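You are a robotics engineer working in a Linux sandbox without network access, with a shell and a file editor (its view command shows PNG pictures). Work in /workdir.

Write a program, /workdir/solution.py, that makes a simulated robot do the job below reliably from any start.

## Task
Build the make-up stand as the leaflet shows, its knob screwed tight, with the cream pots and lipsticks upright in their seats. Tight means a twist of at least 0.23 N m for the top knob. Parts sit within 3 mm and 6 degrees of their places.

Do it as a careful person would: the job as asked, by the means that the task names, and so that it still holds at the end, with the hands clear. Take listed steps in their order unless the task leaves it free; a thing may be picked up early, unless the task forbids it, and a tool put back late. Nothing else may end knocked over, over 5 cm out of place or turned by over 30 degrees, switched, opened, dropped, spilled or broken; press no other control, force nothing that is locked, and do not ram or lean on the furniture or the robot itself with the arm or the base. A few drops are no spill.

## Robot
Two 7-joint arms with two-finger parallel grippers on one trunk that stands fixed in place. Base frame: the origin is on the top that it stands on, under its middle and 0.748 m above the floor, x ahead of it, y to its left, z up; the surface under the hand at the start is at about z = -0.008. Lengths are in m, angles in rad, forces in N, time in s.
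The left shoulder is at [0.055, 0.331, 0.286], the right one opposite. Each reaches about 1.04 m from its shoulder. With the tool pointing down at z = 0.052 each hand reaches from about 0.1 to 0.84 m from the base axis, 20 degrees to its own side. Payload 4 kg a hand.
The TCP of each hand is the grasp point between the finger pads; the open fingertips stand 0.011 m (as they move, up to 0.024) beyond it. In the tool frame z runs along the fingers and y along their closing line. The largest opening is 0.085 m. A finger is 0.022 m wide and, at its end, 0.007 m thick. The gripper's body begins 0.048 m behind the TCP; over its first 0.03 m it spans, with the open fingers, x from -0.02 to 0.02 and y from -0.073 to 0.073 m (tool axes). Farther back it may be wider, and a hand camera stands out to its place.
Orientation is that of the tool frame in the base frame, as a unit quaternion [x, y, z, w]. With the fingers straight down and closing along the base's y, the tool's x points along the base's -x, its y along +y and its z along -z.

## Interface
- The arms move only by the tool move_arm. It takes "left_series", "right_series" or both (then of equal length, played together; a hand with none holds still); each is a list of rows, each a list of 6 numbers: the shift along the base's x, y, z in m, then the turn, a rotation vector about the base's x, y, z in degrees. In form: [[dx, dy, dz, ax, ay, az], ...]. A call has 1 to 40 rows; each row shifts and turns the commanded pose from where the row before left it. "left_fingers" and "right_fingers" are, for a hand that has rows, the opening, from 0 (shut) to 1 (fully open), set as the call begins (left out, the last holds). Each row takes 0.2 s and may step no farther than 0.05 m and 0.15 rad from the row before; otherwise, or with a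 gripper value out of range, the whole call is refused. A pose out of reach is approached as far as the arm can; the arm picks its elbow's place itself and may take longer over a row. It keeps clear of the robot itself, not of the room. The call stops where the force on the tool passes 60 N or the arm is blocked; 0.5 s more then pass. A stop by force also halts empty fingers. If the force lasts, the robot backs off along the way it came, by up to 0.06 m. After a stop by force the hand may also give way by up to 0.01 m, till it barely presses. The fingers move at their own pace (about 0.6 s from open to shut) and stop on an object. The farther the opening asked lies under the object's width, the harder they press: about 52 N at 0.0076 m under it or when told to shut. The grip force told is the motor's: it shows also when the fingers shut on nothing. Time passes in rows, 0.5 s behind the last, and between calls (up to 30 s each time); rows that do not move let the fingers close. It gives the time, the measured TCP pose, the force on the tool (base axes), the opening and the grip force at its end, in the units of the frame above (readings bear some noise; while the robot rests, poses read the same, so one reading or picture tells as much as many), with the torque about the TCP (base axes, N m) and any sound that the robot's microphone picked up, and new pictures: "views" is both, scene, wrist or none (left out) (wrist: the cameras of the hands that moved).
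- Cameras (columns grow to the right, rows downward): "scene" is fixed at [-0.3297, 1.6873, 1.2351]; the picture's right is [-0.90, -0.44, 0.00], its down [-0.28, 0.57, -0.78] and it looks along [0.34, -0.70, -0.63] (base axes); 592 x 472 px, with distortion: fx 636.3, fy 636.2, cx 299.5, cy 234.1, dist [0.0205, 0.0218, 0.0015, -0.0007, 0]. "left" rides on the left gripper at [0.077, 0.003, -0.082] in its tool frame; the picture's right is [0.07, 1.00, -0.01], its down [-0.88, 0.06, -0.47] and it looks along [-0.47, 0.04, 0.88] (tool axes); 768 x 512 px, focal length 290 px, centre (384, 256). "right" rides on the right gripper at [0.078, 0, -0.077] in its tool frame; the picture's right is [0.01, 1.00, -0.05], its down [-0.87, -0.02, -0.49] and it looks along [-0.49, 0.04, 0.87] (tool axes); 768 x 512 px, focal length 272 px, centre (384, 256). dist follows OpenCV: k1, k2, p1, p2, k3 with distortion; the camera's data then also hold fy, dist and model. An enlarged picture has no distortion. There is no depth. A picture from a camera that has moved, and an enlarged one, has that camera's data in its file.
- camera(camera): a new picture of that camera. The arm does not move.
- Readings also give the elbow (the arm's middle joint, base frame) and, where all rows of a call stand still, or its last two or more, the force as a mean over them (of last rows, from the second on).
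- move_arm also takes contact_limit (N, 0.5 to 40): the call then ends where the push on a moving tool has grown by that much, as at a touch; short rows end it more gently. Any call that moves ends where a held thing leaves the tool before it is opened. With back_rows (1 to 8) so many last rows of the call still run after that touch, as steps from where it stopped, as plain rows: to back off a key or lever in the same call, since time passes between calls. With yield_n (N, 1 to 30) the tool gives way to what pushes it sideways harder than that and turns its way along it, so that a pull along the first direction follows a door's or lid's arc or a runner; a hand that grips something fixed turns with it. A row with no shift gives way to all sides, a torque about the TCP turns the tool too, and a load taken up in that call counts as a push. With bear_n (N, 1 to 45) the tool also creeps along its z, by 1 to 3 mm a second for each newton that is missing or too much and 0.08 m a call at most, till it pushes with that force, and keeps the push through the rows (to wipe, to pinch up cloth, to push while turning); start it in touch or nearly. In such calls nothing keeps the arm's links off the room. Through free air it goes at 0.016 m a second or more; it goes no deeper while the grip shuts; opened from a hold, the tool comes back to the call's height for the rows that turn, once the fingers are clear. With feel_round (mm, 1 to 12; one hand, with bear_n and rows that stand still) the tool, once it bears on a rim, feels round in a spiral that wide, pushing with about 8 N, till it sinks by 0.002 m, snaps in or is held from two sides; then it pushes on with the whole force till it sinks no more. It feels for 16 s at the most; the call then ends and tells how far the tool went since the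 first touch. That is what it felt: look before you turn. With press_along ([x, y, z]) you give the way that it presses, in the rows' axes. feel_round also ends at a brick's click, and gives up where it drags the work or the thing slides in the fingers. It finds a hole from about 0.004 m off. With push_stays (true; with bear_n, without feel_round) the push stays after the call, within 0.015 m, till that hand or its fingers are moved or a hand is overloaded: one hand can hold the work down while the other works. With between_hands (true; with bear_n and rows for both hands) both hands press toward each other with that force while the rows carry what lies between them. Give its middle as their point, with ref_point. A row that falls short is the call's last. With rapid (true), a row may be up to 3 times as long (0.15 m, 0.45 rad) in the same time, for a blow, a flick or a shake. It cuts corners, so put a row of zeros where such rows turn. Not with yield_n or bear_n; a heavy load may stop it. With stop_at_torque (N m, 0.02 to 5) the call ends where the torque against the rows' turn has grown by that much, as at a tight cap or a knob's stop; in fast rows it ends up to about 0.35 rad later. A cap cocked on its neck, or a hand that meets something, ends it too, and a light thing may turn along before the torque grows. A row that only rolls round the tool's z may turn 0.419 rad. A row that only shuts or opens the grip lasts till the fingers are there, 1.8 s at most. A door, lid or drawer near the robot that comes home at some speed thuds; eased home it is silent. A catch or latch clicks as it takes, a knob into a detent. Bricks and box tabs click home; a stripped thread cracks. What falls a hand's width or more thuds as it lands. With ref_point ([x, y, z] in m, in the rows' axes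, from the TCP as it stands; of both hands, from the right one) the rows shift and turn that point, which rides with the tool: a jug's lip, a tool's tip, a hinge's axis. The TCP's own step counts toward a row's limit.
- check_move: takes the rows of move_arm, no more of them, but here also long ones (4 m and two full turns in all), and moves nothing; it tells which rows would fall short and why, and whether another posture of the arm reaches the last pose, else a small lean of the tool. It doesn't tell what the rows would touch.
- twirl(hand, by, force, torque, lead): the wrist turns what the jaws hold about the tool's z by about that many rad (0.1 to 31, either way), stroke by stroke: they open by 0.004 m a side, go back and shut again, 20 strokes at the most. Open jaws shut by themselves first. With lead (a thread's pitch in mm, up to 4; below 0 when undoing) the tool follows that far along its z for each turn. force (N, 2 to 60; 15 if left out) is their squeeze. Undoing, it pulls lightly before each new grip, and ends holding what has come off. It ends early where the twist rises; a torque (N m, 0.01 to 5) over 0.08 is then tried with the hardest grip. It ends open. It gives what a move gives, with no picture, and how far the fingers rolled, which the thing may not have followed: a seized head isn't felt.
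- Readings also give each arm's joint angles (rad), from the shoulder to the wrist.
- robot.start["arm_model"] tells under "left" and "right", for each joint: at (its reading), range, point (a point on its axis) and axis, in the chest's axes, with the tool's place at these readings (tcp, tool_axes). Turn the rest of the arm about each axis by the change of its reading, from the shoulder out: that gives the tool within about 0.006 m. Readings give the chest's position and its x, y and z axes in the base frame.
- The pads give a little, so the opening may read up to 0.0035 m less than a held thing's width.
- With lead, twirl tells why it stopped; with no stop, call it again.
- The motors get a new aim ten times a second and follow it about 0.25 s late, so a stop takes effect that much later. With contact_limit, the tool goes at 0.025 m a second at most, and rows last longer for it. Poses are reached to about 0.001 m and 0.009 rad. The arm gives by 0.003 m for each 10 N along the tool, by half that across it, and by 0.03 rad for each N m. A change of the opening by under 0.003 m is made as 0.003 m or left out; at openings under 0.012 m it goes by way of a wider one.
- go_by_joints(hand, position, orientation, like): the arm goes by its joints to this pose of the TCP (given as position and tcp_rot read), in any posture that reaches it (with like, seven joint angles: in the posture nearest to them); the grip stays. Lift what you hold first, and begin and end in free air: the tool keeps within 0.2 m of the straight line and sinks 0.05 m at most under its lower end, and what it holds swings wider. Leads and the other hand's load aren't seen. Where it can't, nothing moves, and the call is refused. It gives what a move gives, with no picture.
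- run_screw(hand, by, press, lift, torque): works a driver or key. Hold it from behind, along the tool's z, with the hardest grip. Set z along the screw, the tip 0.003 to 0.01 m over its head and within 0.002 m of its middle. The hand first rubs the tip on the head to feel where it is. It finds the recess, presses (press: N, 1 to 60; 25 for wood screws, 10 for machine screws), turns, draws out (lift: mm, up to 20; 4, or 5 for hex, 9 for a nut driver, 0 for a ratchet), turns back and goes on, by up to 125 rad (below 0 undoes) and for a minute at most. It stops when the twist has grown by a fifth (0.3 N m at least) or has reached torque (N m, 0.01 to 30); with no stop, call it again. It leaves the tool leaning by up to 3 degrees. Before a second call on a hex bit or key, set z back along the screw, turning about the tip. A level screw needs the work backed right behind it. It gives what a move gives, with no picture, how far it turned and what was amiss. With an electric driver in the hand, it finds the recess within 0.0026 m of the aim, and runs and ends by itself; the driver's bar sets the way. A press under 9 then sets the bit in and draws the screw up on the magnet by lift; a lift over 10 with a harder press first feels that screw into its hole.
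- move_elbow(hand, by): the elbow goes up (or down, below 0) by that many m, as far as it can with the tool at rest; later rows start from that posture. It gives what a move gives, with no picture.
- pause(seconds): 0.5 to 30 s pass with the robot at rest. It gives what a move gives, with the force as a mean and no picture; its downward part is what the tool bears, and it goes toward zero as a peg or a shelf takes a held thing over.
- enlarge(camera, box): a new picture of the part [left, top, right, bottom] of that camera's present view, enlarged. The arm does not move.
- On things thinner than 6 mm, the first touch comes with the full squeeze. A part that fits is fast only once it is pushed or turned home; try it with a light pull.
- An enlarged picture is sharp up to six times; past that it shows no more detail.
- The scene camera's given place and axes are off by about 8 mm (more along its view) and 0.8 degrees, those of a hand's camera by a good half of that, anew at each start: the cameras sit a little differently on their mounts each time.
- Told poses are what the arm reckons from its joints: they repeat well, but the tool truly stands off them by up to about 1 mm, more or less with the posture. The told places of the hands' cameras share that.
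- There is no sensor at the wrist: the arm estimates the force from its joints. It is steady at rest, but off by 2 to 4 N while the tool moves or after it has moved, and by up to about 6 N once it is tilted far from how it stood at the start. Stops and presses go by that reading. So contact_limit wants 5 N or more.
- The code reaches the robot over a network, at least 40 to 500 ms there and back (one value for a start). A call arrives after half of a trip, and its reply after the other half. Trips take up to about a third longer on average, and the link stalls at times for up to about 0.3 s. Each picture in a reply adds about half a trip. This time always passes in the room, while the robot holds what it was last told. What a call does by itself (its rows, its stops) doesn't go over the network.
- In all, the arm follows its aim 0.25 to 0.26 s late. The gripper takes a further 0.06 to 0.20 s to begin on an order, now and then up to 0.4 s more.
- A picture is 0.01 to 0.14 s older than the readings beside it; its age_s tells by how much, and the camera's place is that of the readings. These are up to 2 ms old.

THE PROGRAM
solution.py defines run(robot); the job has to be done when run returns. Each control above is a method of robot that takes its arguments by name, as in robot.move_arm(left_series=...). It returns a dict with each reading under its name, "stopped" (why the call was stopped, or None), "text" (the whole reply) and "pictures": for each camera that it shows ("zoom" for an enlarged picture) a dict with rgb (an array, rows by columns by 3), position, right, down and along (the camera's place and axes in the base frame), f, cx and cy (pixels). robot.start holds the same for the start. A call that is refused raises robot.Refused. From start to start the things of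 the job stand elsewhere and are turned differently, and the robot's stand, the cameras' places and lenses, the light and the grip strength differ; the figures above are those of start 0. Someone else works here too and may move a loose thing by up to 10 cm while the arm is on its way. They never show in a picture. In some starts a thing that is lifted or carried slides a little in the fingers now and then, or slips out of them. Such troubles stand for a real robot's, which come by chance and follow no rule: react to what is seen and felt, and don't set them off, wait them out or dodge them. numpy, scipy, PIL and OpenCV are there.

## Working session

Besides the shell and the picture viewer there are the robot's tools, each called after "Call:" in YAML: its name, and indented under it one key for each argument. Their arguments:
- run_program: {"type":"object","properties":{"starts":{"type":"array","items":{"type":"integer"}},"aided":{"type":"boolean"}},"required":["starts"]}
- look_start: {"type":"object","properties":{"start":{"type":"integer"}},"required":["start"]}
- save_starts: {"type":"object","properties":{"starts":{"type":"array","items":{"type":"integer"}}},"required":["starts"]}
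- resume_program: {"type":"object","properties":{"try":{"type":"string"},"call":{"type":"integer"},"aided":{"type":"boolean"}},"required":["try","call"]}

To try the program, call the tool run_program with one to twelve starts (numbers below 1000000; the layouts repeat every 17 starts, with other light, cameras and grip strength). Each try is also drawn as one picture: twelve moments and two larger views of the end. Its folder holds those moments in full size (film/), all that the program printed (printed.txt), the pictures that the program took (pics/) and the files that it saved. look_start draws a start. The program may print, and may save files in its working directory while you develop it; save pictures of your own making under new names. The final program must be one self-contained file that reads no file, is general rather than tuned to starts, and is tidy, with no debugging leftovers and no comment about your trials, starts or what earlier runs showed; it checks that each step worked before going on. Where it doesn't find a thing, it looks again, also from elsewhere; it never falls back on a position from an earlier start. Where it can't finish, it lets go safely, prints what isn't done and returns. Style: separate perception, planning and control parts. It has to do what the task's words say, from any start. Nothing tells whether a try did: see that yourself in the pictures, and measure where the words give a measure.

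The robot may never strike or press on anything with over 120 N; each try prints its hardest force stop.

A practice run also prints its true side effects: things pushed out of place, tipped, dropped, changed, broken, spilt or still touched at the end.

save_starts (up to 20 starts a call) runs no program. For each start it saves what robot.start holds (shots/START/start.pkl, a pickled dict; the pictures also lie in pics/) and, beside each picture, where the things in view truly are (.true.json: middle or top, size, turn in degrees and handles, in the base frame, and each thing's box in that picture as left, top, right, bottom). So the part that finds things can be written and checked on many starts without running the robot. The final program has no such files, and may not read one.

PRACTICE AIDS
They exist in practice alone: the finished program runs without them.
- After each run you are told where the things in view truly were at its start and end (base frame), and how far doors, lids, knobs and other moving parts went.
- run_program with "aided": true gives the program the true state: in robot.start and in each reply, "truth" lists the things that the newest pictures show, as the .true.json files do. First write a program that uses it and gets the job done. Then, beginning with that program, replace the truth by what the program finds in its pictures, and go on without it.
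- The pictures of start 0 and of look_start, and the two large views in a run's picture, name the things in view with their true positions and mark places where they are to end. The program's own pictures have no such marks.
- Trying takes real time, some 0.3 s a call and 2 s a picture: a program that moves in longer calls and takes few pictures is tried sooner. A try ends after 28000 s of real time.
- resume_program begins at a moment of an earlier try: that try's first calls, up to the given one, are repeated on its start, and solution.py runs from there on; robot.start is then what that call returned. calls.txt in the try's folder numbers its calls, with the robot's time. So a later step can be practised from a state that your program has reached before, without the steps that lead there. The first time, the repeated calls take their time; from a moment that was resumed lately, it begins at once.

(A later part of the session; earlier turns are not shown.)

View /tmp/m0.png

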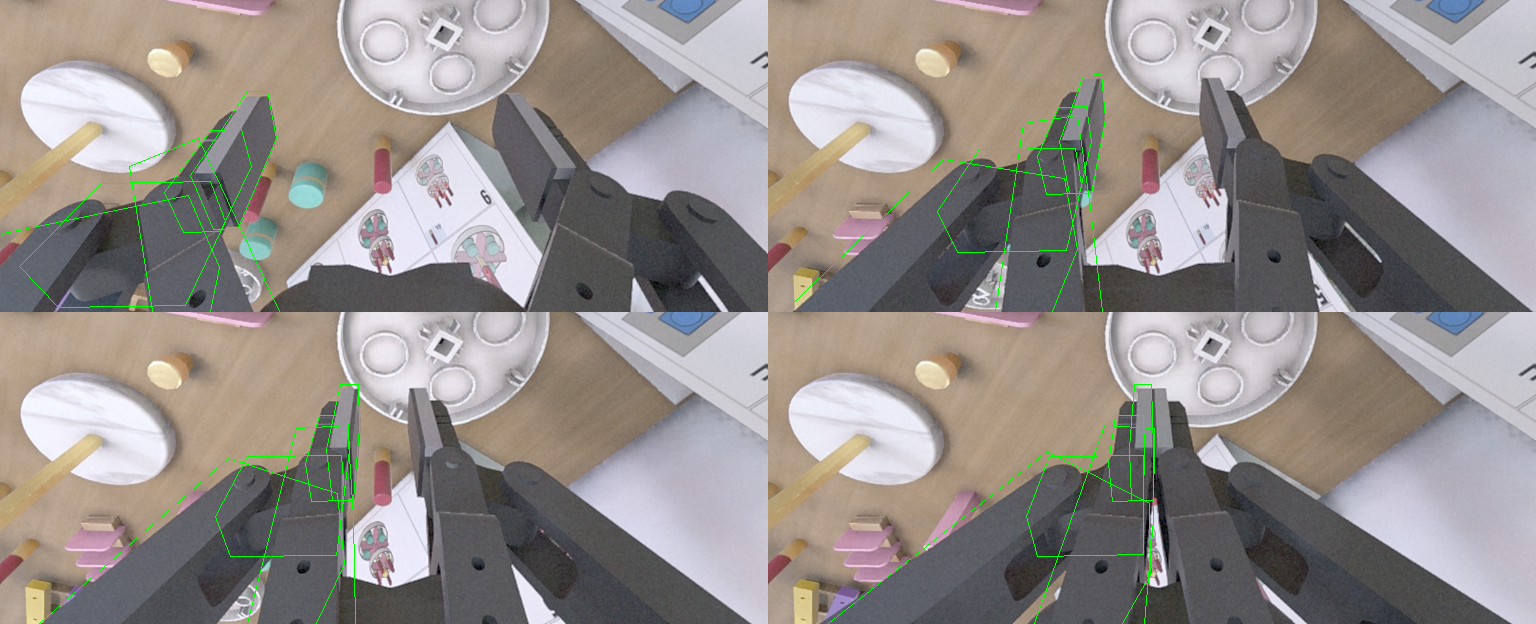

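```bash
cd /workdir && ls . src dev runs && wc -l src/* dev/*.py
```

```text
.:
dev
pics
runs
shots
solution.py
src
start0

dev:
cal12.pkl
data.py
dims.py
lib.py
mont.py
t_cal.py
t_dims.py
t_dims2.py
t_fit.py
t_hand.py
t_kin.py
x_base.py
x_close.py
x_survey.py

runs:
002_start12
003_start1
005_start0
006_start1
006_start2
006_start3
006_start4
006_start5
006_start6
006_start7
006_start8
007_start12

src:
a_geom.py
b_shapes.py
c_fit.py
e_kin.py
  105 src/a_geom.py
  183 src/b_shapes.py
  176 src/c_fit.py
   77 src/e_kin.py
   13 dev/data.py
   30 dev/dims.py
   11 dev/lib.py
   12 dev/mont.py
   25 dev/t_cal.py
   14 dev/t_dims.py
   21 dev/t_dims2.py
   14 dev/t_fit.py
   11 dev/t_hand.py
   12 dev/t_kin.py
   44 dev/x_base.py
   27 dev/x_close.py
   23 dev/x_survey.py
  798 total
```

```bash
cd /workdir && cat src/a_geom.py src/b_shapes.py
```

```text
"""Builds the make-up stand with a two-armed robot.

Parts of this file: geometry, the kit's shapes, perception, planning, control, and the job itself.
Lengths are in m and angles in rad. A pose is a 4 x 4 matrix.
"""
import itertools
import math

import cv2
import numpy as np
from scipy import ndimage
from scipy.spatial.transform import Rotation

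# =====================================================================================
# Geometry
# =====================================================================================

MM = 1e-3
DEG = math.pi / 180
UP = np.array([0.0, 0.0, 1.0])


def rot(vector):
    """Rotation matrices of rotation vectors."""
    return Rotation.from_rotvec(vector).as_matrix()


def rotvec(matrix):
    return Rotation.from_matrix(matrix).as_rotvec()


def rot_x(angle):
    return rot([angle, 0, 0])


def rot_y(angle):
    return rot([0, angle, 0])


def rot_z(angle):
    return rot([0, 0, angle])


def pose(position=(0, 0, 0), axes=None):
    result = np.eye(4)
    result[:3, 3] = position
    if axes is not None:
        result[:3, :3] = axes
    return result


def upright(x, y, z, yaw=0.0):
    return pose((x, y, z), rot_z(yaw))


def inverse(frame):
    return pose(-frame[:3, :3].T @ frame[:3, 3], frame[:3, :3].T)


def apply(frame, points):
    return np.asarray(points, float) @ frame[:3, :3].T + frame[:3, 3]


def shifted(frame, by):
    return pose(frame[:3, 3] + by, frame[:3, :3])


def raised(frame, by):
    return shifted(frame, by * UP)


def yaw_of(frame):
    return math.atan2(frame[1, 0], frame[0, 0])


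def tilt_of(frame):
    return math.acos(np.clip(frame[2, 2], -1, 1))


def wrap(angle, period=2 * math.pi):
    return (angle + period / 2) % period - period / 2


def heading(angle):
    return np.array([math.cos(angle), math.sin(angle), 0.0])


def norm(vectors):
    return np.linalg.norm(vectors, axis=-1)


def unit(vectors):
    return vectors / np.maximum(norm(vectors), 1e-12)[..., None]


def gap(first, second):
    """Distance and angle between two poses."""
    return norm(first[:3, 3] - second[:3, 3]), norm(rotvec(first[:3, :3].T @ second[:3, :3]))


def tool_axes(yaw, lean=0.0):
    """Fingers down, with the camera's side towards yaw; the wrist leans to that side by lean."""
    return rot_z(yaw) @ rot_y(lean) @ np.diag([1.0, -1.0, -1.0])


# =====================================================================================
# Shapes of the kit and of the hand
# =====================================================================================

class Solid:
    """An upright box or cylinder, perhaps with a bore of the same form and with rounded edges."""

    def __init__(self, half, bottom, top, frame=None, bore=0.0, fillet=0.0):
        self.round = np.isscalar(half)
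        self.half = np.array([half, half] if self.round else half, float)
        self.bottom, self.top, self.bore, self.fillet = bottom, top, bore, fillet
        self.frame = np.eye(4) if frame is None else frame
        self.corners = apply(self.frame, self._corners())

    def loop(self, height, half=None, count=64):
        """The outline at a height, anticlockwise, in the frame of the thing."""
        half = self.half if half is None else half
        angles = np.linspace(0, 2 * math.pi, count + 1)
        flat = np.c_[np.cos(angles), np.sin(angles)] if self.round else \
            np.array([[1, 1], [-1, 1], [-1, -1], [1, -1], [1, 1]])
        return apply(self.frame, np.c_[flat * half, np.full(len(flat), height)])

    def _corners(self):
        """Points whose convex hull is the solid."""
        rings = []
        for angle in np.linspace(0, math.pi / 2, 5 if self.fillet else 1):
            inset, drop = self.fillet * (1 - math.cos(angle)), self.fillet * (1 - math.sin(angle))
            rings += [self.loop(height, self.half - inset) for height in (self.top - drop, self.bottom + drop)]
        return apply(inverse(self.frame), np.vstack(rings))

    def distance(self, points):
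        """Signed distance of points that are given in the frame of the thing."""
        local = apply(inverse(self.frame), points)
        flat = norm(local[..., :2])[..., None] if self.round else np.abs(local[..., :2])
        side = flat - self.half[:flat.shape[-1]]
        if self.bore:
            side = np.maximum(side, self.bore - flat.max(-1, keepdims=True))
        over = np.concatenate([side, np.maximum(local[..., 2:] - self.top, self.bottom - local[..., 2:])], axis=-1)
        return norm(np.maximum(over, 0)) + np.minimum(over.max(-1), 0)

    def crossing(self, points, eye):
        """How far the lines from the points to the eye run through the solid."""
        back = inverse(self.frame)
        start = apply(back, points)
        ray = apply(back, eye) - start + 1e-12
        low, high = np.sort((np.array([[self.bottom], [self.top]]) - start[:, 2]) / ray[:, 2], axis=0)
        low, high = np.maximum(low, 0), np.minimum(high, 1)

        def inside(half):
            if self.round:
                a, b = (ray[:, :2] ** 2).sum(1), (ray[:, :2] * start[:, :2]).sum(1)
                root = np.sqrt(np.maximum(b ** 2 - a * ((start[:, :2] ** 2).sum(1) - half[0] ** 2), 0))
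                enter, leave = (-b - root) / a, (-b + root) / a
            else:
                first, second = (-half - start[:, :2]) / ray[:, :2], (half - start[:, :2]) / ray[:, :2]
                enter, leave = np.minimum(first, second).max(1), np.maximum(first, second).min(1)
            return np.maximum(np.minimum(leave, high) - np.maximum(enter, low), 0)

        return (inside(self.half) - (inside(np.full(2, self.bore)) if self.bore else 0)) * norm(ray)


OUTLINE, BRIGHT_INSIDE, CREASE = range(3)


class Shape:
    """A part with its origin in the middle of its underside.

    outlined are the solids whose silhouettes show. lines are (points, style) of further edges, with
    the top face on their left. symmetry is the number of like places round z, 0 for a round part.
    """

    def __init__(self, colour, symmetry, outlined, others=(), lines=()):
        self.colour, self.symmetry = colour, symmetry
        self.outlined, self.solids, self.lines = list(outlined), [*outlined, *others], list(lines)
        self.corners = np.vstack([solid.corners for solid in self.solids])
        self.height = self.corners[:, 2].max()
        self.radius = norm(self.corners[:, :2]).max()
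        self.half = self.corners[:, :2].max(0)


def tier_shape(u, radius, seat_at, seat_bore, seat_outer, seat_top, rim_top=20.0, wall=3.1, hub=12.9, bore=7.5,
               hub_top=30.0, slot=2.47, guide=2.85, guide_top=18.0, inner_end=22.5, outer_length=9.5):
    rim = Solid(radius * u, 0, rim_top * u, bore=(radius - wall) * u)
    tubes = [rim, Solid((hub * u, hub * u), 0, hub_top * u, bore=bore * u)]
    guides = []
    for turn in np.arange(4) * math.pi / 2:
        tubes.append(Solid(seat_outer * u, 0, seat_top * u, pose(heading(turn + math.pi / 4) * seat_at * u), seat_bore * u))
        for side, (start, end) in itertools.product((-1, 1), ((hub, inner_end), (radius - wall - outer_length, radius - wall))):
            middle = rot_z(turn) @ [(start + end) / 2 * u, side * (slot + guide / 2) * u, 0]
            guides.append(Solid(((end - start) / 2 * u, guide / 2 * u), 0, guide_top * u, pose(middle, rot_z(turn))))
    lines = [solid.loop(solid.top) for solid in tubes]
    lines += [solid.loop(solid.top, solid.bore)[::-1] for solid in tubes]
    lines += [solid.loop(solid.top)[i:i + 2] for solid in guides for i in (0, 2)]
    return Shape("white", 4, [], [*tubes, *guides, Solid(radius * u, 0, 3 * u)],
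                 [(line, BRIGHT_INSIDE) for line in lines])


def foot_shape(u, radius=75.0, top=15.0, fillet=2.0, post=6.5, shoulder=149.0, stud=4.0, tip=166.5, post_fillet=0.5, tip_fillet=1.5):
    return Shape("white", 4, [Solid(radius * u, 0, top * u, fillet=fillet * u),
                              Solid((post * u, post * u), top * u, shoulder * u, fillet=post_fillet * u),
                              Solid(stud * u, (shoulder - 5) * u, tip * u, fillet=tip_fillet * u)])


def divider_shape(u, half, height, thick=2.0, corner=8.0, inset=0.0):
    plate = Solid((half * u, thick * u), 0, height * u)
    bend = np.linspace(0, math.pi / 2, 7)
    side = np.r_[[[half - inset, 0]], np.c_[half - corner * (1 - np.cos(bend)), height - corner * (1 - np.sin(bend))]]
    plate.corners = np.array([[x * i, thick * j, z] for x, z in side for i in (-1, 1) for j in (-1, 1)]) * u
    top = plate.loop(plate.top, plate.half - [corner * u, 0])
    return Shape("pink", 2, [plate], lines=[(top[i:i + 2], CREASE) for i in (0, 2)])


def sleeve_shape(u, half=11.0, bore=7.25, top=75.0, fillet=0.3):
    tube = Solid((half * u, half * u), 0, top * u, bore=bore * u, fillet=fillet * u)
    return Shape("pink", 4, [tube], lines=[(tube.loop(tube.top, tube.bore)[::-1], BRIGHT_INSIDE)])


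def pot_shape(u, body=21.0, lid=21.2, top=38.0, fillet=2.0, lid_fillet=2.0, low=24.5, high=26.5):
    jar = Solid(body * u, 0, (top - 3) * u, fillet=fillet * u)
    return Shape("teal", 0, [Solid(body * u, 0, top * u, fillet=fillet * u)],
                 lines=[(jar.loop(z * u, lid * u), OUTLINE) for z in (low, high)])


def lipstick_shape(u, radius=10.0, top=72.0, fillet=1.5, joint=22.0):
    case = Solid(radius * u, 0, top * u, fillet=fillet * u)
    return Shape("red", 0, [case], lines=[(case.loop(joint * u), OUTLINE)])


def knob_shape(u, head=15.0, neck=10.5, under=16.0, top=32.0, fillet=1.5):
    return Shape("gold", 0, [Solid(head * u, under * u, top * u, fillet=fillet * u), Solid(neck * u, 0, (under + 4) * u)])


class Thing:
    """A part at a pose."""

    def __init__(self, kind, shape, frame):
        self.kind, self.shape, self.pose = kind, shape, frame

    @property
    def middle(self):
        return apply(self.pose, UP * self.shape.height / 2)

    def at(self, frame):
        return Thing(self.kind, self.shape, frame)

    def distance(self, points):
        local = apply(inverse(self.pose), points)
        return np.min([solid.distance(local) for solid in self.shape.solids], axis=0)

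    def hides(self, points, eye, owners=None):
        """Which points it hides from the eye. A point is not hidden by the solid that owns it."""
        back = inverse(self.pose)
        points, eye = apply(back, points), apply(back, eye)
        hidden = np.zeros(len(points), bool)
        for index, solid in enumerate(self.shape.solids):
            hidden |= (solid.crossing(points, eye) > 0.8 * MM) & (owners != index)
        return hidden


def finger_reach(width):
    """How far the fingertips stand beyond the TCP at an opening."""
    return math.sqrt(0.0575 ** 2 - (width / 2 - 0.0057) ** 2) - 0.033


def hand_shape(width, pad=0.0):
    """The gripper at an opening, in the tool's frame and thickened by pad."""
    def block(half_x, inner, outer, back, front, side, lean=0.0):
        frame = pose((0, side * (inner + outer) / 2, (back + front) / 2), rot_x(side * lean))
        half_z = (front - back) / 2 / math.cos(lean) + pad
        return Solid((half_x + pad, (outer - inner) / 2 + pad), -half_z, half_z, frame)

    half, tip = width / 2, finger_reach(width)
    solids = [Solid(0.038 + pad, -0.14, -0.075), block(0.02, -0.04, 0.04, -0.08, -0.062, 1)]
    for side in (-1, 1):
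        solids += [block(0.011, half, half + 0.007, tip - 0.0375, tip, side),
                   block(0.008, half + 0.003, half + 0.013, tip - 0.04, tip - 0.017, side),
                   block(0.008, half + 0.003, half + 0.031, tip - 0.057, tip - 0.037, side)]
        lean = math.atan2(0.0057 - half, tip + 0.033)
        solids += [block(0.0195, half / 2 + 0.003, half / 2 + 0.017, -0.078, tip - 0.038, side, lean),
                   block(0.014, half / 2 + 0.017, half / 2 + 0.05, -0.085, tip - 0.05, side, lean + 0.45)]
    return Shape("black", 1, [], solids)
```

```bash
cd /workdir && cat src/c_fit.py src/e_kin.py
```

```text
# =====================================================================================
# Perception: pictures, and fitting shapes to their edges
# =====================================================================================

def told_camera(picture):
    return pose(picture["position"], rot(rotvec(np.c_[picture["right"], picture["down"], picture["along"]])))


class View:
    """A picture with the pose of its camera, and the hand that shows in it."""

    def __init__(self, picture, camera, hand=None, white=(1, 1, 1)):
        self.camera, self.hand = camera, hand
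        self.focal, self.centre = picture["f"], np.array([picture["cx"], picture["cy"]]) - 0.5
        self.size = np.array(picture["rgb"].shape[1::-1])
        self.rgb = picture["rgb"]
        self.colours = cv2.GaussianBlur(self.rgb / np.float32(white), (0, 0), 0.8)
        self.levels = cv2.GaussianBlur(self.colours, (0, 0), 6) + 10

    @property
    def eye(self):
        return self.camera[:3, 3]

    def project(self, points):
        local = apply(inverse(self.camera), points)
        return self.centre + self.focal * local[..., :2] / np.maximum(local[..., 2:], 1e-3)

    def on_level(self, pixels, height):
        """Where the rays through the pixels reach a height."""
        flat = (np.asarray(pixels) - self.centre) / self.focal
        rays = np.concatenate([flat, np.ones_like(flat[..., :1])], axis=-1) @ self.camera[:3, :3].T
        return self.eye + rays * (height - self.eye[2]) / np.minimum(rays[..., 2:], -1e-3)

    def shows(self, pixels, border=3):
        return ((pixels >= border) & (pixels < self.size - 1 - border)).all(-1)

    def pixel_size(self, point):
        return max(apply(inverse(self.camera), point)[2], 0.02) / self.focal


def sample(image, pixels):
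    """Values of an image between its pixels."""
    flat = np.float32(pixels).reshape(-1, 2)
    padded = np.zeros((-(-max(len(flat), 1) // 1024) * 1024, 2), np.float32)
    padded[:len(flat)] = np.clip(flat, -1e4, 1e4)
    values = cv2.remap(image, padded.reshape(-1, 1024, 2), None, cv2.INTER_LINEAR, borderMode=cv2.BORDER_REPLICATE)
    return values.reshape(len(padded), -1)[:len(flat)].reshape(np.shape(pixels)[:-1] + image.shape[2:])


class Edges:
    """Points on the edges of a thing that a view should show, with their outward normals in it."""

    def __init__(self, thing, view, others=(), spacing=1.5 * MM):
        lines = []
        for index, solid in enumerate(thing.shape.outlined):
            flat = np.float32(view.project(apply(thing.pose, solid.corners)))
            hull = cv2.convexHull(flat, clockwise=True, returnPoints=False).ravel()
            lines.append((solid.corners[np.r_[hull, hull[0]]], OUTLINE, index))
        lines += [(line, style, -1) for line, style in thing.shape.lines]
        parts = []
        for line, style, owner in lines:
            run = np.r_[0, np.cumsum(norm(np.diff(line, axis=0)))]
            count = max(int(run[-1] / spacing), 1)
            places = (np.arange(count) + 0.5) * run[-1] / count
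            piece = np.searchsorted(run, places) - 1
            along = unit(line[piece + 1] - line[piece])
            parts.append(np.c_[line[piece] + along * (places - run[piece])[:, None], along,
                               np.full(count, style), np.full(count, owner)])
        table = np.vstack(parts)
        points = apply(thing.pose, table[:, :3])
        pixels = view.project(points)
        seen = view.shows(pixels) & ~thing.hides(points, view.eye, table[:, 7])
        self.expected = max(seen.sum(), 1)
        for other in (*others, view.hand):
            if other is not None:
                seen[seen] = ~other.hides(points[seen], view.eye)
        table, pixels = table[seen], pixels[seen]
        along = unit(view.project(apply(thing.pose, table[:, :3] + 0.1 * MM * table[:, 3:6])) - pixels)
        self.view, self.local, self.styles, self.owners = view, table[:, :3], table[:, 6], table[:, 7]
        self.normals = np.c_[-along[:, 1], along[:, 0]]
        self.pixel = view.pixel_size(points[seen].mean(0) if seen.any() else thing.middle)

    def strengths(self, pixels):
        """How strongly the picture changes across the edges, at pixels given as (edge, any, 2)."""
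        normals = self.normals[:, None]
        view = self.view
        change = (sample(view.colours, pixels - normals) - sample(view.colours, pixels + normals)) / sample(view.levels, pixels)
        red, green, blue = np.moveaxis(change, -1, 0)
        colour, light = np.hypot(red - green, blue - green), (red + green + blue) / 3
        styles = self.styles[:, None]
        return np.where(styles == BRIGHT_INSIDE, np.maximum(light, 0),
                        np.hypot(colour, light * np.where(styles == CREASE, 1.0, 0.5)))

    def nearest(self, frame, reach):
        """The edges in the picture near those of the thing at a pose: their pixels and their weights."""
        pixels = self.view.project(apply(frame, self.local))
        reach = max(reach / self.pixel, 2.0)
        steps = np.arange(-math.ceil(reach) - 1, math.ceil(reach) + 2)
        across = pixels[:, None] + steps[:, None] * self.normals[:, None]
        along = self.normals[:, None, ::-1] * [1, -1]
        profile = np.mean([self.strengths(across + shift * along) for shift in (-1.5, 0, 1.5)], axis=0)
        before, here, after = profile[:, :-2], profile[:, 1:-1], profile[:, 2:]
        merit = ((here >= before) & (here > after)) * np.sqrt(here) * np.exp(-(steps[1:-1] / reach) ** 2)
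        rows, best = np.arange(len(pixels)), merit.argmax(1)
        before, here, after = before[rows, best], here[rows, best], after[rows, best]
        offsets = steps[1:-1][best] + np.clip(0.5 * (after - before) / (2 * here - before - after + 1e-9), -1, 1)
        rise = here - np.percentile(profile, 20, axis=1)
        return pixels + offsets[:, None] * self.normals, np.clip((rise - 0.012) / 0.03, 0, 1) * (merit[rows, best] > 0)


class Fit:
    """The pose at which a thing's edges meet those in some views.

    doubt holds the standard deviations of the thing's given pose, three shifts and three turns along
    axes. quality is the share of its edges that the pictures show where the fitted pose has them.
    """

    def __init__(self, thing, views, doubt, others=(), reach=3 * MM, axes=np.eye(3), start=None, spacing=1.5 * MM):
        frame = thing.pose if start is None else start
        pivot = UP * thing.shape.height / 2
        both = np.kron(np.eye(2), axes)
        prior = both @ np.diag(1 / np.square(doubt)) @ both.T
        for window in np.geomspace(reach, min(reach, 0.6 * MM), 5):
            edges = [Edges(thing.at(frame), view, others, spacing) for view in views]
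            edges = [each for each in edges if len(each.local)]
            found = [each.nearest(frame, window) for each in edges]
            for _ in range(4):
                middle = apply(frame, pivot)
                away = np.r_[middle - thing.middle, rotvec(frame[:3, :3] @ thing.pose[:3, :3].T)]
                normal, right = prior.copy(), -prior @ away
                for each, (pixels, weights) in zip(edges, found):
                    misses, slopes = self._misses(each, frame, pixels, middle)
                    noise = max(0.5, 0.25 * MM / each.pixel)
                    weights = weights / (1 + (misses / max(0.3 * window / each.pixel, 0.7)) ** 2) ** 2 / noise ** 2
                    normal += slopes.T @ (slopes * weights[:, None])
                    right += slopes.T @ (misses * weights)
                step = np.linalg.solve(normal, right)
                turned = rot(step[3:]) @ frame[:3, :3]
                frame = pose(middle + step[:3] - turned @ pivot, turned)
        self.pose = frame
        self.doubt = np.sqrt(np.diag(np.linalg.inv(normal)))
        self.misses = [(self._misses(each, frame, pixels, middle)[0] * each.pixel, weights) for each, (pixels, weights) in zip(edges, found)]
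        hits = [weights * (np.abs(self._misses(each, frame, pixels, middle)[0]) < max(1.2, 0.35 * MM / each.pixel))
                for each, (pixels, weights) in zip(edges, found)]
        self.count = sum(map(len, hits))
        self.quality = sum(map(np.sum, hits)) / max(self.count, 15)

    @staticmethod
    def _misses(edges, frame, pixels, middle):
        """How far the found edges lie from the thing's, in pixels, and how a change of pose moves these."""
        view = edges.view
        points = apply(frame, edges.local)
        local = apply(inverse(view.camera), points)
        flat = local[:, :2] / local[:, 2:]
        slope = np.c_[edges.normals, -(edges.normals * flat).sum(1)] * view.focal / local[:, 2:] @ view.camera[:3, :3].T
        misses = ((pixels - view.centre - view.focal * flat) * edges.normals).sum(1)
        return misses, np.c_[slope, np.cross(points - middle, slope)]


def slide(thing, view, others, reach, turns=(0.0,)):
    """The pose, shifted on its level by up to reach and turned, at which the thing meets most edges."""
    best, best_score = thing.pose, 0.0
    for turn in turns:
        frame = pose(thing.pose[:3, 3], rot_z(turn) @ thing.pose[:3, :3])
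        edges = Edges(thing.at(frame), view, others, max(thing.shape.radius / 12, 2 * MM))
        if len(edges.local) < 8:
            continue
        steps = np.linspace(-reach, reach, 2 * int(min(reach / max(edges.pixel * 1.5, 0.4 * MM), 20)) + 1)
        shifts = np.array([(x, y, 0) for x in steps for y in steps])
        pixels = view.project(apply(frame, edges.local)[:, None] + shifts)
        scores = (np.minimum(edges.strengths(pixels), 0.12) * view.shows(pixels)).mean(0)
        if scores.max() > best_score:
            best, best_score = shifted(frame, shifts[scores.argmax()]), scores.max()
    return best


# =====================================================================================
# Planning: kinematics
# =====================================================================================

class Kinematics:
    """Forward and inverse kinematics of one arm, for many postures at once."""

    def __init__(self, model, chest):
        self.at = np.array(model["at"])
        self.limits = np.array(model["range"])
        self.points = apply(chest, model["point"])
        self.axes = unit(np.array(model["axis"]) @ chest[:3, :3].T)
        self.tool = chest @ pose(model["tcp"], rot(rotvec(np.array(model["tool_axes"]).T)))
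        tool, points, axes = (value[0] for value in self.forward(np.zeros((1, 7))))
        self.signs = np.sign(axes[:, 1] + axes[:, 2])
        self.shoulder = np.r_[points[0, :2], points[1, 2]]
        self.upper, self.lower, self.hand = np.diff([points[1, 2], points[3, 2], points[5, 2], tool[2, 3]])
        self.tool_at_zero = tool[:3, :3]

    def forward(self, joints):
        """Tool poses, and each joint's place and axis."""
        count = len(joints)
        frame = np.tile(np.eye(4), (count, 1, 1))
        points, axes = np.zeros((2, count, 7, 3))
        for i in range(7):
            points[:, i] = frame[:, :3, :3] @ self.points[i] + frame[:, :3, 3]
            axes[:, i] = frame[:, :3, :3] @ self.axes[i]
            step = np.tile(np.eye(4), (count, 1, 1))
            step[:, :3, :3] = rot(np.outer(joints[:, i] - self.at[i], self.axes[i]))
            step[:, :3, 3] = self.points[i] - step[:, :3, :3] @ self.points[i]
            frame = frame @ step
        return frame @ self.tool, points, axes

    def follow(self, joints, targets, rounds=4):
        """The postures nearest to the given ones that reach the targets, and whether they do."""
        joints = np.array(joints, float)
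        for remaining in range(rounds, -1, -1):
            tool, points, axes = self.forward(joints)
            error = np.c_[targets[:, :3, 3] - tool[:, :3, 3],
                          rotvec(targets[:, :3, :3] @ tool[:, :3, :3].transpose(0, 2, 1))]
            if not remaining:
                return joints, norm(error) < 2e-3
            columns = np.concatenate([np.cross(axes, tool[:, None, :3, 3] - points), axes], axis=2)
            gram = columns.transpose(0, 2, 1) @ columns + 1e-5 * np.eye(6)
            joints += np.clip((columns @ np.linalg.solve(gram, error[..., None]))[..., 0], -0.5, 0.5)

    def solve(self, targets, swivel):
        """Postures for the targets with the elbow swung sideways from its highest place by swivel."""
        reach = targets[:, :3, 3] - self.hand * targets[:, :3, 2] - self.shoulder
        length = np.clip(norm(reach), 0.15, self.upper + self.lower - 0.005)
        along = unit(reach)
        side = unit(np.cross(UP, along))
        out = np.cross(along, side) * math.cos(swivel) + side * math.sin(swivel)
        ahead = (length ** 2 + self.upper ** 2 - self.lower ** 2) / (2 * length)
        elbow = along * ahead[:, None] + out * np.sqrt(np.maximum(self.upper ** 2 - ahead ** 2, 0))[:, None]
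        hinge = unit(np.cross(elbow, along))
        upper, lower = unit(elbow), unit(along * length[:, None] - elbow)
        forearm = np.stack([np.cross(hinge, lower), hinge, lower], axis=2)
        shoulder = self._ball_joint(np.stack([np.cross(hinge, upper), hinge, upper], axis=2), 2)
        wrist = self._ball_joint(forearm.transpose(0, 2, 1) @ targets[:, :3, :3] @ self.tool_at_zero.T, 0)
        bend = np.arccos(np.clip((upper * lower).sum(1), -1, 1))
        joints, reached = self.follow(np.c_[shoulder, bend, wrist] * self.signs, targets)
        return wrap(joints), reached

    @staticmethod
    def _ball_joint(axes, small):
        """Turns about z, y and z that give the axes, the one at index small within a quarter turn."""
        angles = np.c_[np.arctan2(axes[:, 1, 2], axes[:, 0, 2]), np.arccos(np.clip(axes[:, 2, 2], -1, 1)),
                       np.arctan2(axes[:, 2, 1], -axes[:, 2, 0])]
        other = wrap(angles * [1, -1, 1] + [math.pi, 0, math.pi])
        return np.where(np.abs(angles[:, [small]]) > math.pi / 2, other, angles)

    def margins(self, joints):
        """How far each joint is from the end of its range."""
        return np.minimum(joints - self.limits[:, 0], self.limits[:, 1] - joints)
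```

```bash
cd /workdir && cat dev/lib.py dev/data.py dev/x_base.py dev/x_close.py dev/t_cal.py dev/mont.py
```

```text
import sys,pickle,time,glob; sys.path.insert(0,'/workdir/dev')
from data import *; from mont import mont
for _f in sorted(glob.glob('/workdir/src/*.py')): exec(compile(open(_f).read(),_f,'exec'))
np.set_printoptions(precision=3,suppress=True,linewidth=200)
def draw(view,things,others=(),im=None,col=(0,255,0),k=1):
    im=cv2.resize(view.rgb,None,fx=k,fy=k,interpolation=cv2.INTER_CUBIC) if im is None else im
    for t in things:
        e=Edges(t,view,[o for o in others if o is not t])
        for p in view.project(apply(t.pose,e.local)):
            cv2.circle(im,tuple(int(round(x*16)) for x in (p+.5)*k-.5),14,col,-1,cv2.LINE_AA,4)
    return im
import json,glob,os,numpy as np
from PIL import Image
def load(f):
    d={k:(np.array(v) if isinstance(v,list) else v) for k,v in json.load(open(f[:-4]+'.json')).items()}
    d['rgb']=np.array(Image.open(f).convert('RGB')); d['file']=f
    return d
def pics(run,pat='*'):
    return [load(f) for f in sorted(glob.glob(f'{run}/pics/{pat}.png'),key=lambda f:int(os.path.basename(f).split('_')[0]))]
def truth(s):
    return json.load(open(f'/workdir/shots/{s%17}/pics/000_scene.true.json'))['things']
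def proj(p,X):
    d=np.asarray(X)-p['position']; z=d@p['along']
    return np.stack([p['cx']+p['f']*(d@p['right'])/z,p['cy']+p['f']*(d@p['down'])/z],-1)
import time,pickle
np.set_printoptions(precision=3,suppress=True,linewidth=200)
LOG=open('log.txt','w')
def log(*a): print(*a,file=LOG,flush=True)
class H:
    def __init__(s,robot,name):
        d=robot.start; s.robot=robot; s.name=name
        s.kin=Kinematics(d['arm_model'][name],pose(d['chest position'],np.array(d['chest axes']).T)); s.read(d); s.cmd=s.T.copy()
    def read(s,r):
        h=s.name; s.T=pose(r[h+'_position'],Rotation.from_quat(r[h+'_tcp_rot']).as_matrix()); s.q=np.array(r[h+'_joint angles']); s.w=r[h+'_width']; s.F=np.array(r[h+'_wrist_force']); s.r=r
        return r
    def rep(s,tag,T):
        r=s.r; log(tag,s.name,r['time_s'],'err',(s.T-T)[:3,3]*1e3,(rotvec(s.T[:3,:3]@T[:3,:3].T)*1e3).round(0),'F',s.F,r[s.name+'_moment'],'w',s.w,r[s.name+'_gripper_force'],r['stopped'],[l for l in r['text'].split('\n') if not l.startswith(('left_','right_','chest','time','head','left joints','right joints'))])
    def swing(s,T):
        for sw in (0,.25,-.25,.5,-.5):
            q,ok=s.kin.solve(T[None],sw)
            if ok[0] and s.kin.margins(q).min()>.1: break
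        else: log('NO IK',T[:3,3],q); return False
        try: s.read(s.robot.go_by_joints(hand=s.name,position=list(T[:3,3]),orientation=list(Rotation.from_matrix(T[:3,:3]).as_quat()),like=list(q[0])))
        except s.robot.Refused as e:
            log('REFUSED',e); return False
        s.cmd=T.copy(); s.rep('swing',T); return True
    def go(s,T,step=.04,still=0,fingers=None,**k):
        d=T[:3,3]-s.cmd[:3,3]; w=rotvec(T[:3,:3]@s.cmd[:3,:3].T)
        n=int(max(1,np.ceil(norm(d)/step),np.ceil(norm(w)/.14)))
        if fingers is not None: k[s.name+'_fingers']=min(1,fingers/.085)
        r=s.read(s.robot.move_arm(**{s.name+'_series':[list(map(float,np.r_[d/n,np.degrees(w)/n]))]*n+[[0]*6]*still},**k))
        s.cmd=s.T.copy() if r['stopped'] or gap(s.T,T)[0]>.004 else T.copy(); s.rep('go',T); return r
    def grip(s,w): return s.go(s.cmd,fingers=w,still=1)
    def shot(s,tag,c=None,r=None):
        p=s.robot.camera(camera=s.name)['pictures'][s.name]
        SH.append(dict(p,tag=tag+'_full',hand=s.name,T=s.T,w=s.w))
        if c is not None: s.zoom(tag,c,r,p)
        return p
    def zoom(s,tag,c,r,p):
        X=np.array(c)+np.array(list(itertools.product([-1,1],repeat=3)))*r-p['position']; z=X@p['along']
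        u=p['cx']+p['f']*(X@p['right'])/z; v=p['cy']+p['f']*(X@p['down'])/z
        box=[int(max(0,u.min())),int(max(0,v.min())),int(min(768,u.max())),int(min(512,v.max()))]
        SH.append(dict(s.robot.enlarge(camera=s.name,box=box)['pictures']['zoom'],tag=tag,hand=s.name,T=s.T,w=s.w))
    def view(s,c,yaw,lean,dist,off=8):
        R=tool_axes(yaw*DEG,lean*DEG)
        return pose(np.array(c)-R@(np.array([.078,0,-.08])+dist*np.array([-math.sin(off*DEG),0,math.cos(off*DEG)])),R)
SH=[]
def save(): pickle.dump(SH,open('shots.pkl','wb'))
def run(robot):
    L,R=H(robot,'left'),H(robot,'right')
    def park(h,sg): h.go(raised(h.cmd,.38-h.cmd[2,3])); h.swing(pose((.36,sg*.5,.4),tool_axes(sg*90*DEG)))
    def views(h,tag,c,r,dist,vs):
        for yaw,lean in vs:
            T=h.view(c,yaw,lean,dist)
            h.go(raised(h.cmd,max(0,.25-h.cmd[2,3])))
            if h.swing(raised(T,max(0,.25-T[2,3]))):
                h.go(T,still=1); p=h.shot(tag,c,r)
                if tag=='foot': h.zoom('post',(.24,-.009,.155),.025,p)
    try:
        park(R,-1)
        views(L,'large',(.525,.292,.016),(.095,.095,.016),.24,[(150,-8),(120,25),(60,0),(-60,0),(-120,25),(-150,15)])
        views(L,'long',(.30,.27,.027),(.05,.07,.025),.2,[(18,0),(108,25),(-40,15)])
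        views(L,'pot',(.497,.021,.02),.028,.17,[(100,0),(100,40)])
        p=robot.start['pictures']['scene']; d=p['along']+p['right']*(371-p['cx'])/p['f']+p['down']*(256-p['cy'])/p['f']; k=p['position']+d*(.017-p['position'][2])/d[2]; log('knob',k)
        views(L,'knob',k,.035,.17,[(60,0),(90,45),(20,25)])
        L.go(raised(L.cmd,.15)); L.swing(pose((.45,.3,.22),tool_axes(120*DEG)))
        for w in (.085,.06,.04,.02,.0): L.grip(w); L.shot('fing')
        L.grip(.085)
        park(L,1)
        views(R,'small',(.454,-.286,.016),(.075,.075,.016),.2,[(150,-8),(120,25),(60,0),(-60,0),(-120,25),(-150,15)])
        views(R,'short',(.29,-.25,.023),(.05,.07,.025),.2,[(26,0),(-64,25)])
        views(R,'lipstick',(.129,-.185,.038),(.018,.018,.042),.25,[(30,25)])
        views(R,'sleeve',(.371,-.075,.039),(.018,.018,.042),.19,[(-60,-5),(-80,35)])
        views(R,'foot',(.24,-.009,.08),(.075,.075,.09),.27,[(0,0),(-40,30),(40,20)])
    finally: save()
from lib import *
from scipy.optimize import least_squares
S=pickle.load(open('runs/007_start12/shots.pkl','rb'))
CAL={}
for tag in ['large','small','l1']:
    u=1.048e-3
    D={'l':dict(radius=100,seat_at=57.95,seat_bore=21.95,seat_outer=24.8,seat_top=11.45,rim_top=21.6,guide_top=21.05),'s':dict(radius=75,seat_at=47,seat_bore=10.75,seat_outer=13.7,seat_top=19.5,rim_top=19.6,guide_top=19.05)}[tag[0]]
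    P={'large':upright(.525,.292,0,-88*DEG),'small':upright(.454,-.286,0,-120*DEG),'l1':upright(.457,.283,-.001,-98*DEG)}[tag]
    ps=[s for s in S if s['tag']==tag]
    if tag=='l1': ps=pics('runs/003_start1','*zoom'); ps=ps[:4]+ps[6:8]; u=1.068e-3
    obs=[]
    for s in ps:
        v=View(s,told_camera(s)); t=Thing(tag,tier_shape(u,**D),P)
        f=Fit(t,[v],[.01]*3+[.02]*3,start=slide(t,v,(),.012)); print('%.2f'%f.quality,end=' ')
        obs.append((v.camera,inverse(v.camera)@f.pose))
    def res(x):
        X=pose(x[:3],rot(x[3:6])); W=upright(*x[6:10]); r=[]
        for C,O in obs:
            M=C@X@pose(O[:3,3]*x[10],O[:3,:3])
            r.append(np.r_[(M[:3,3]-W[:3,3])/.2e-3,rotvec(M[:3,:3]@W[:3,:3].T)/1e-3])
        return np.r_[np.ravel(r),(x[10]-1)/.001,np.zeros(5)]
    o=least_squares(res,np.r_[np.zeros(6),P[:3,3],yaw_of(P),1])
    print(tag,o.x[:9]*1e3,o.x[10]*u*1e3,'\nsd',np.sqrt(np.diag(np.linalg.inv(o.jac.T@o.jac)))*1e3); print(res(o.x).reshape(-1,6)*[.2,.2,.2,1,1,1])
    CAL[tag]=pose(o.x[:3],rot(o.x[3:6]))
pickle.dump({'left':CAL['large'],'right':CAL['small']},open('dev/cal12.pkl','wb'))
import sys
from PIL import Image
def mont(files,cols,out='/tmp/m.png',scale=1.0):
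    ims=[Image.open(f).convert('RGB') if isinstance(f,str) else Image.fromarray(f) for f in files]
    W=max(i.size[0] for i in ims);H=max(i.size[1] for i in ims)
    rows=(len(ims)+cols-1)//cols
    m=Image.new('RGB',(W*cols,H*rows))
    for i,im in enumerate(ims): m.paste(im,((i%cols)*W,(i//cols)*H))
    if scale!=1: m=m.resize((int(m.size[0]*scale),int(m.size[1]*scale)),Image.LANCZOS)
    m.save(out)
if __name__=='__main__':
    mont(sys.argv[4:],int(sys.argv[2]),sys.argv[1],float(sys.argv[3]))
```

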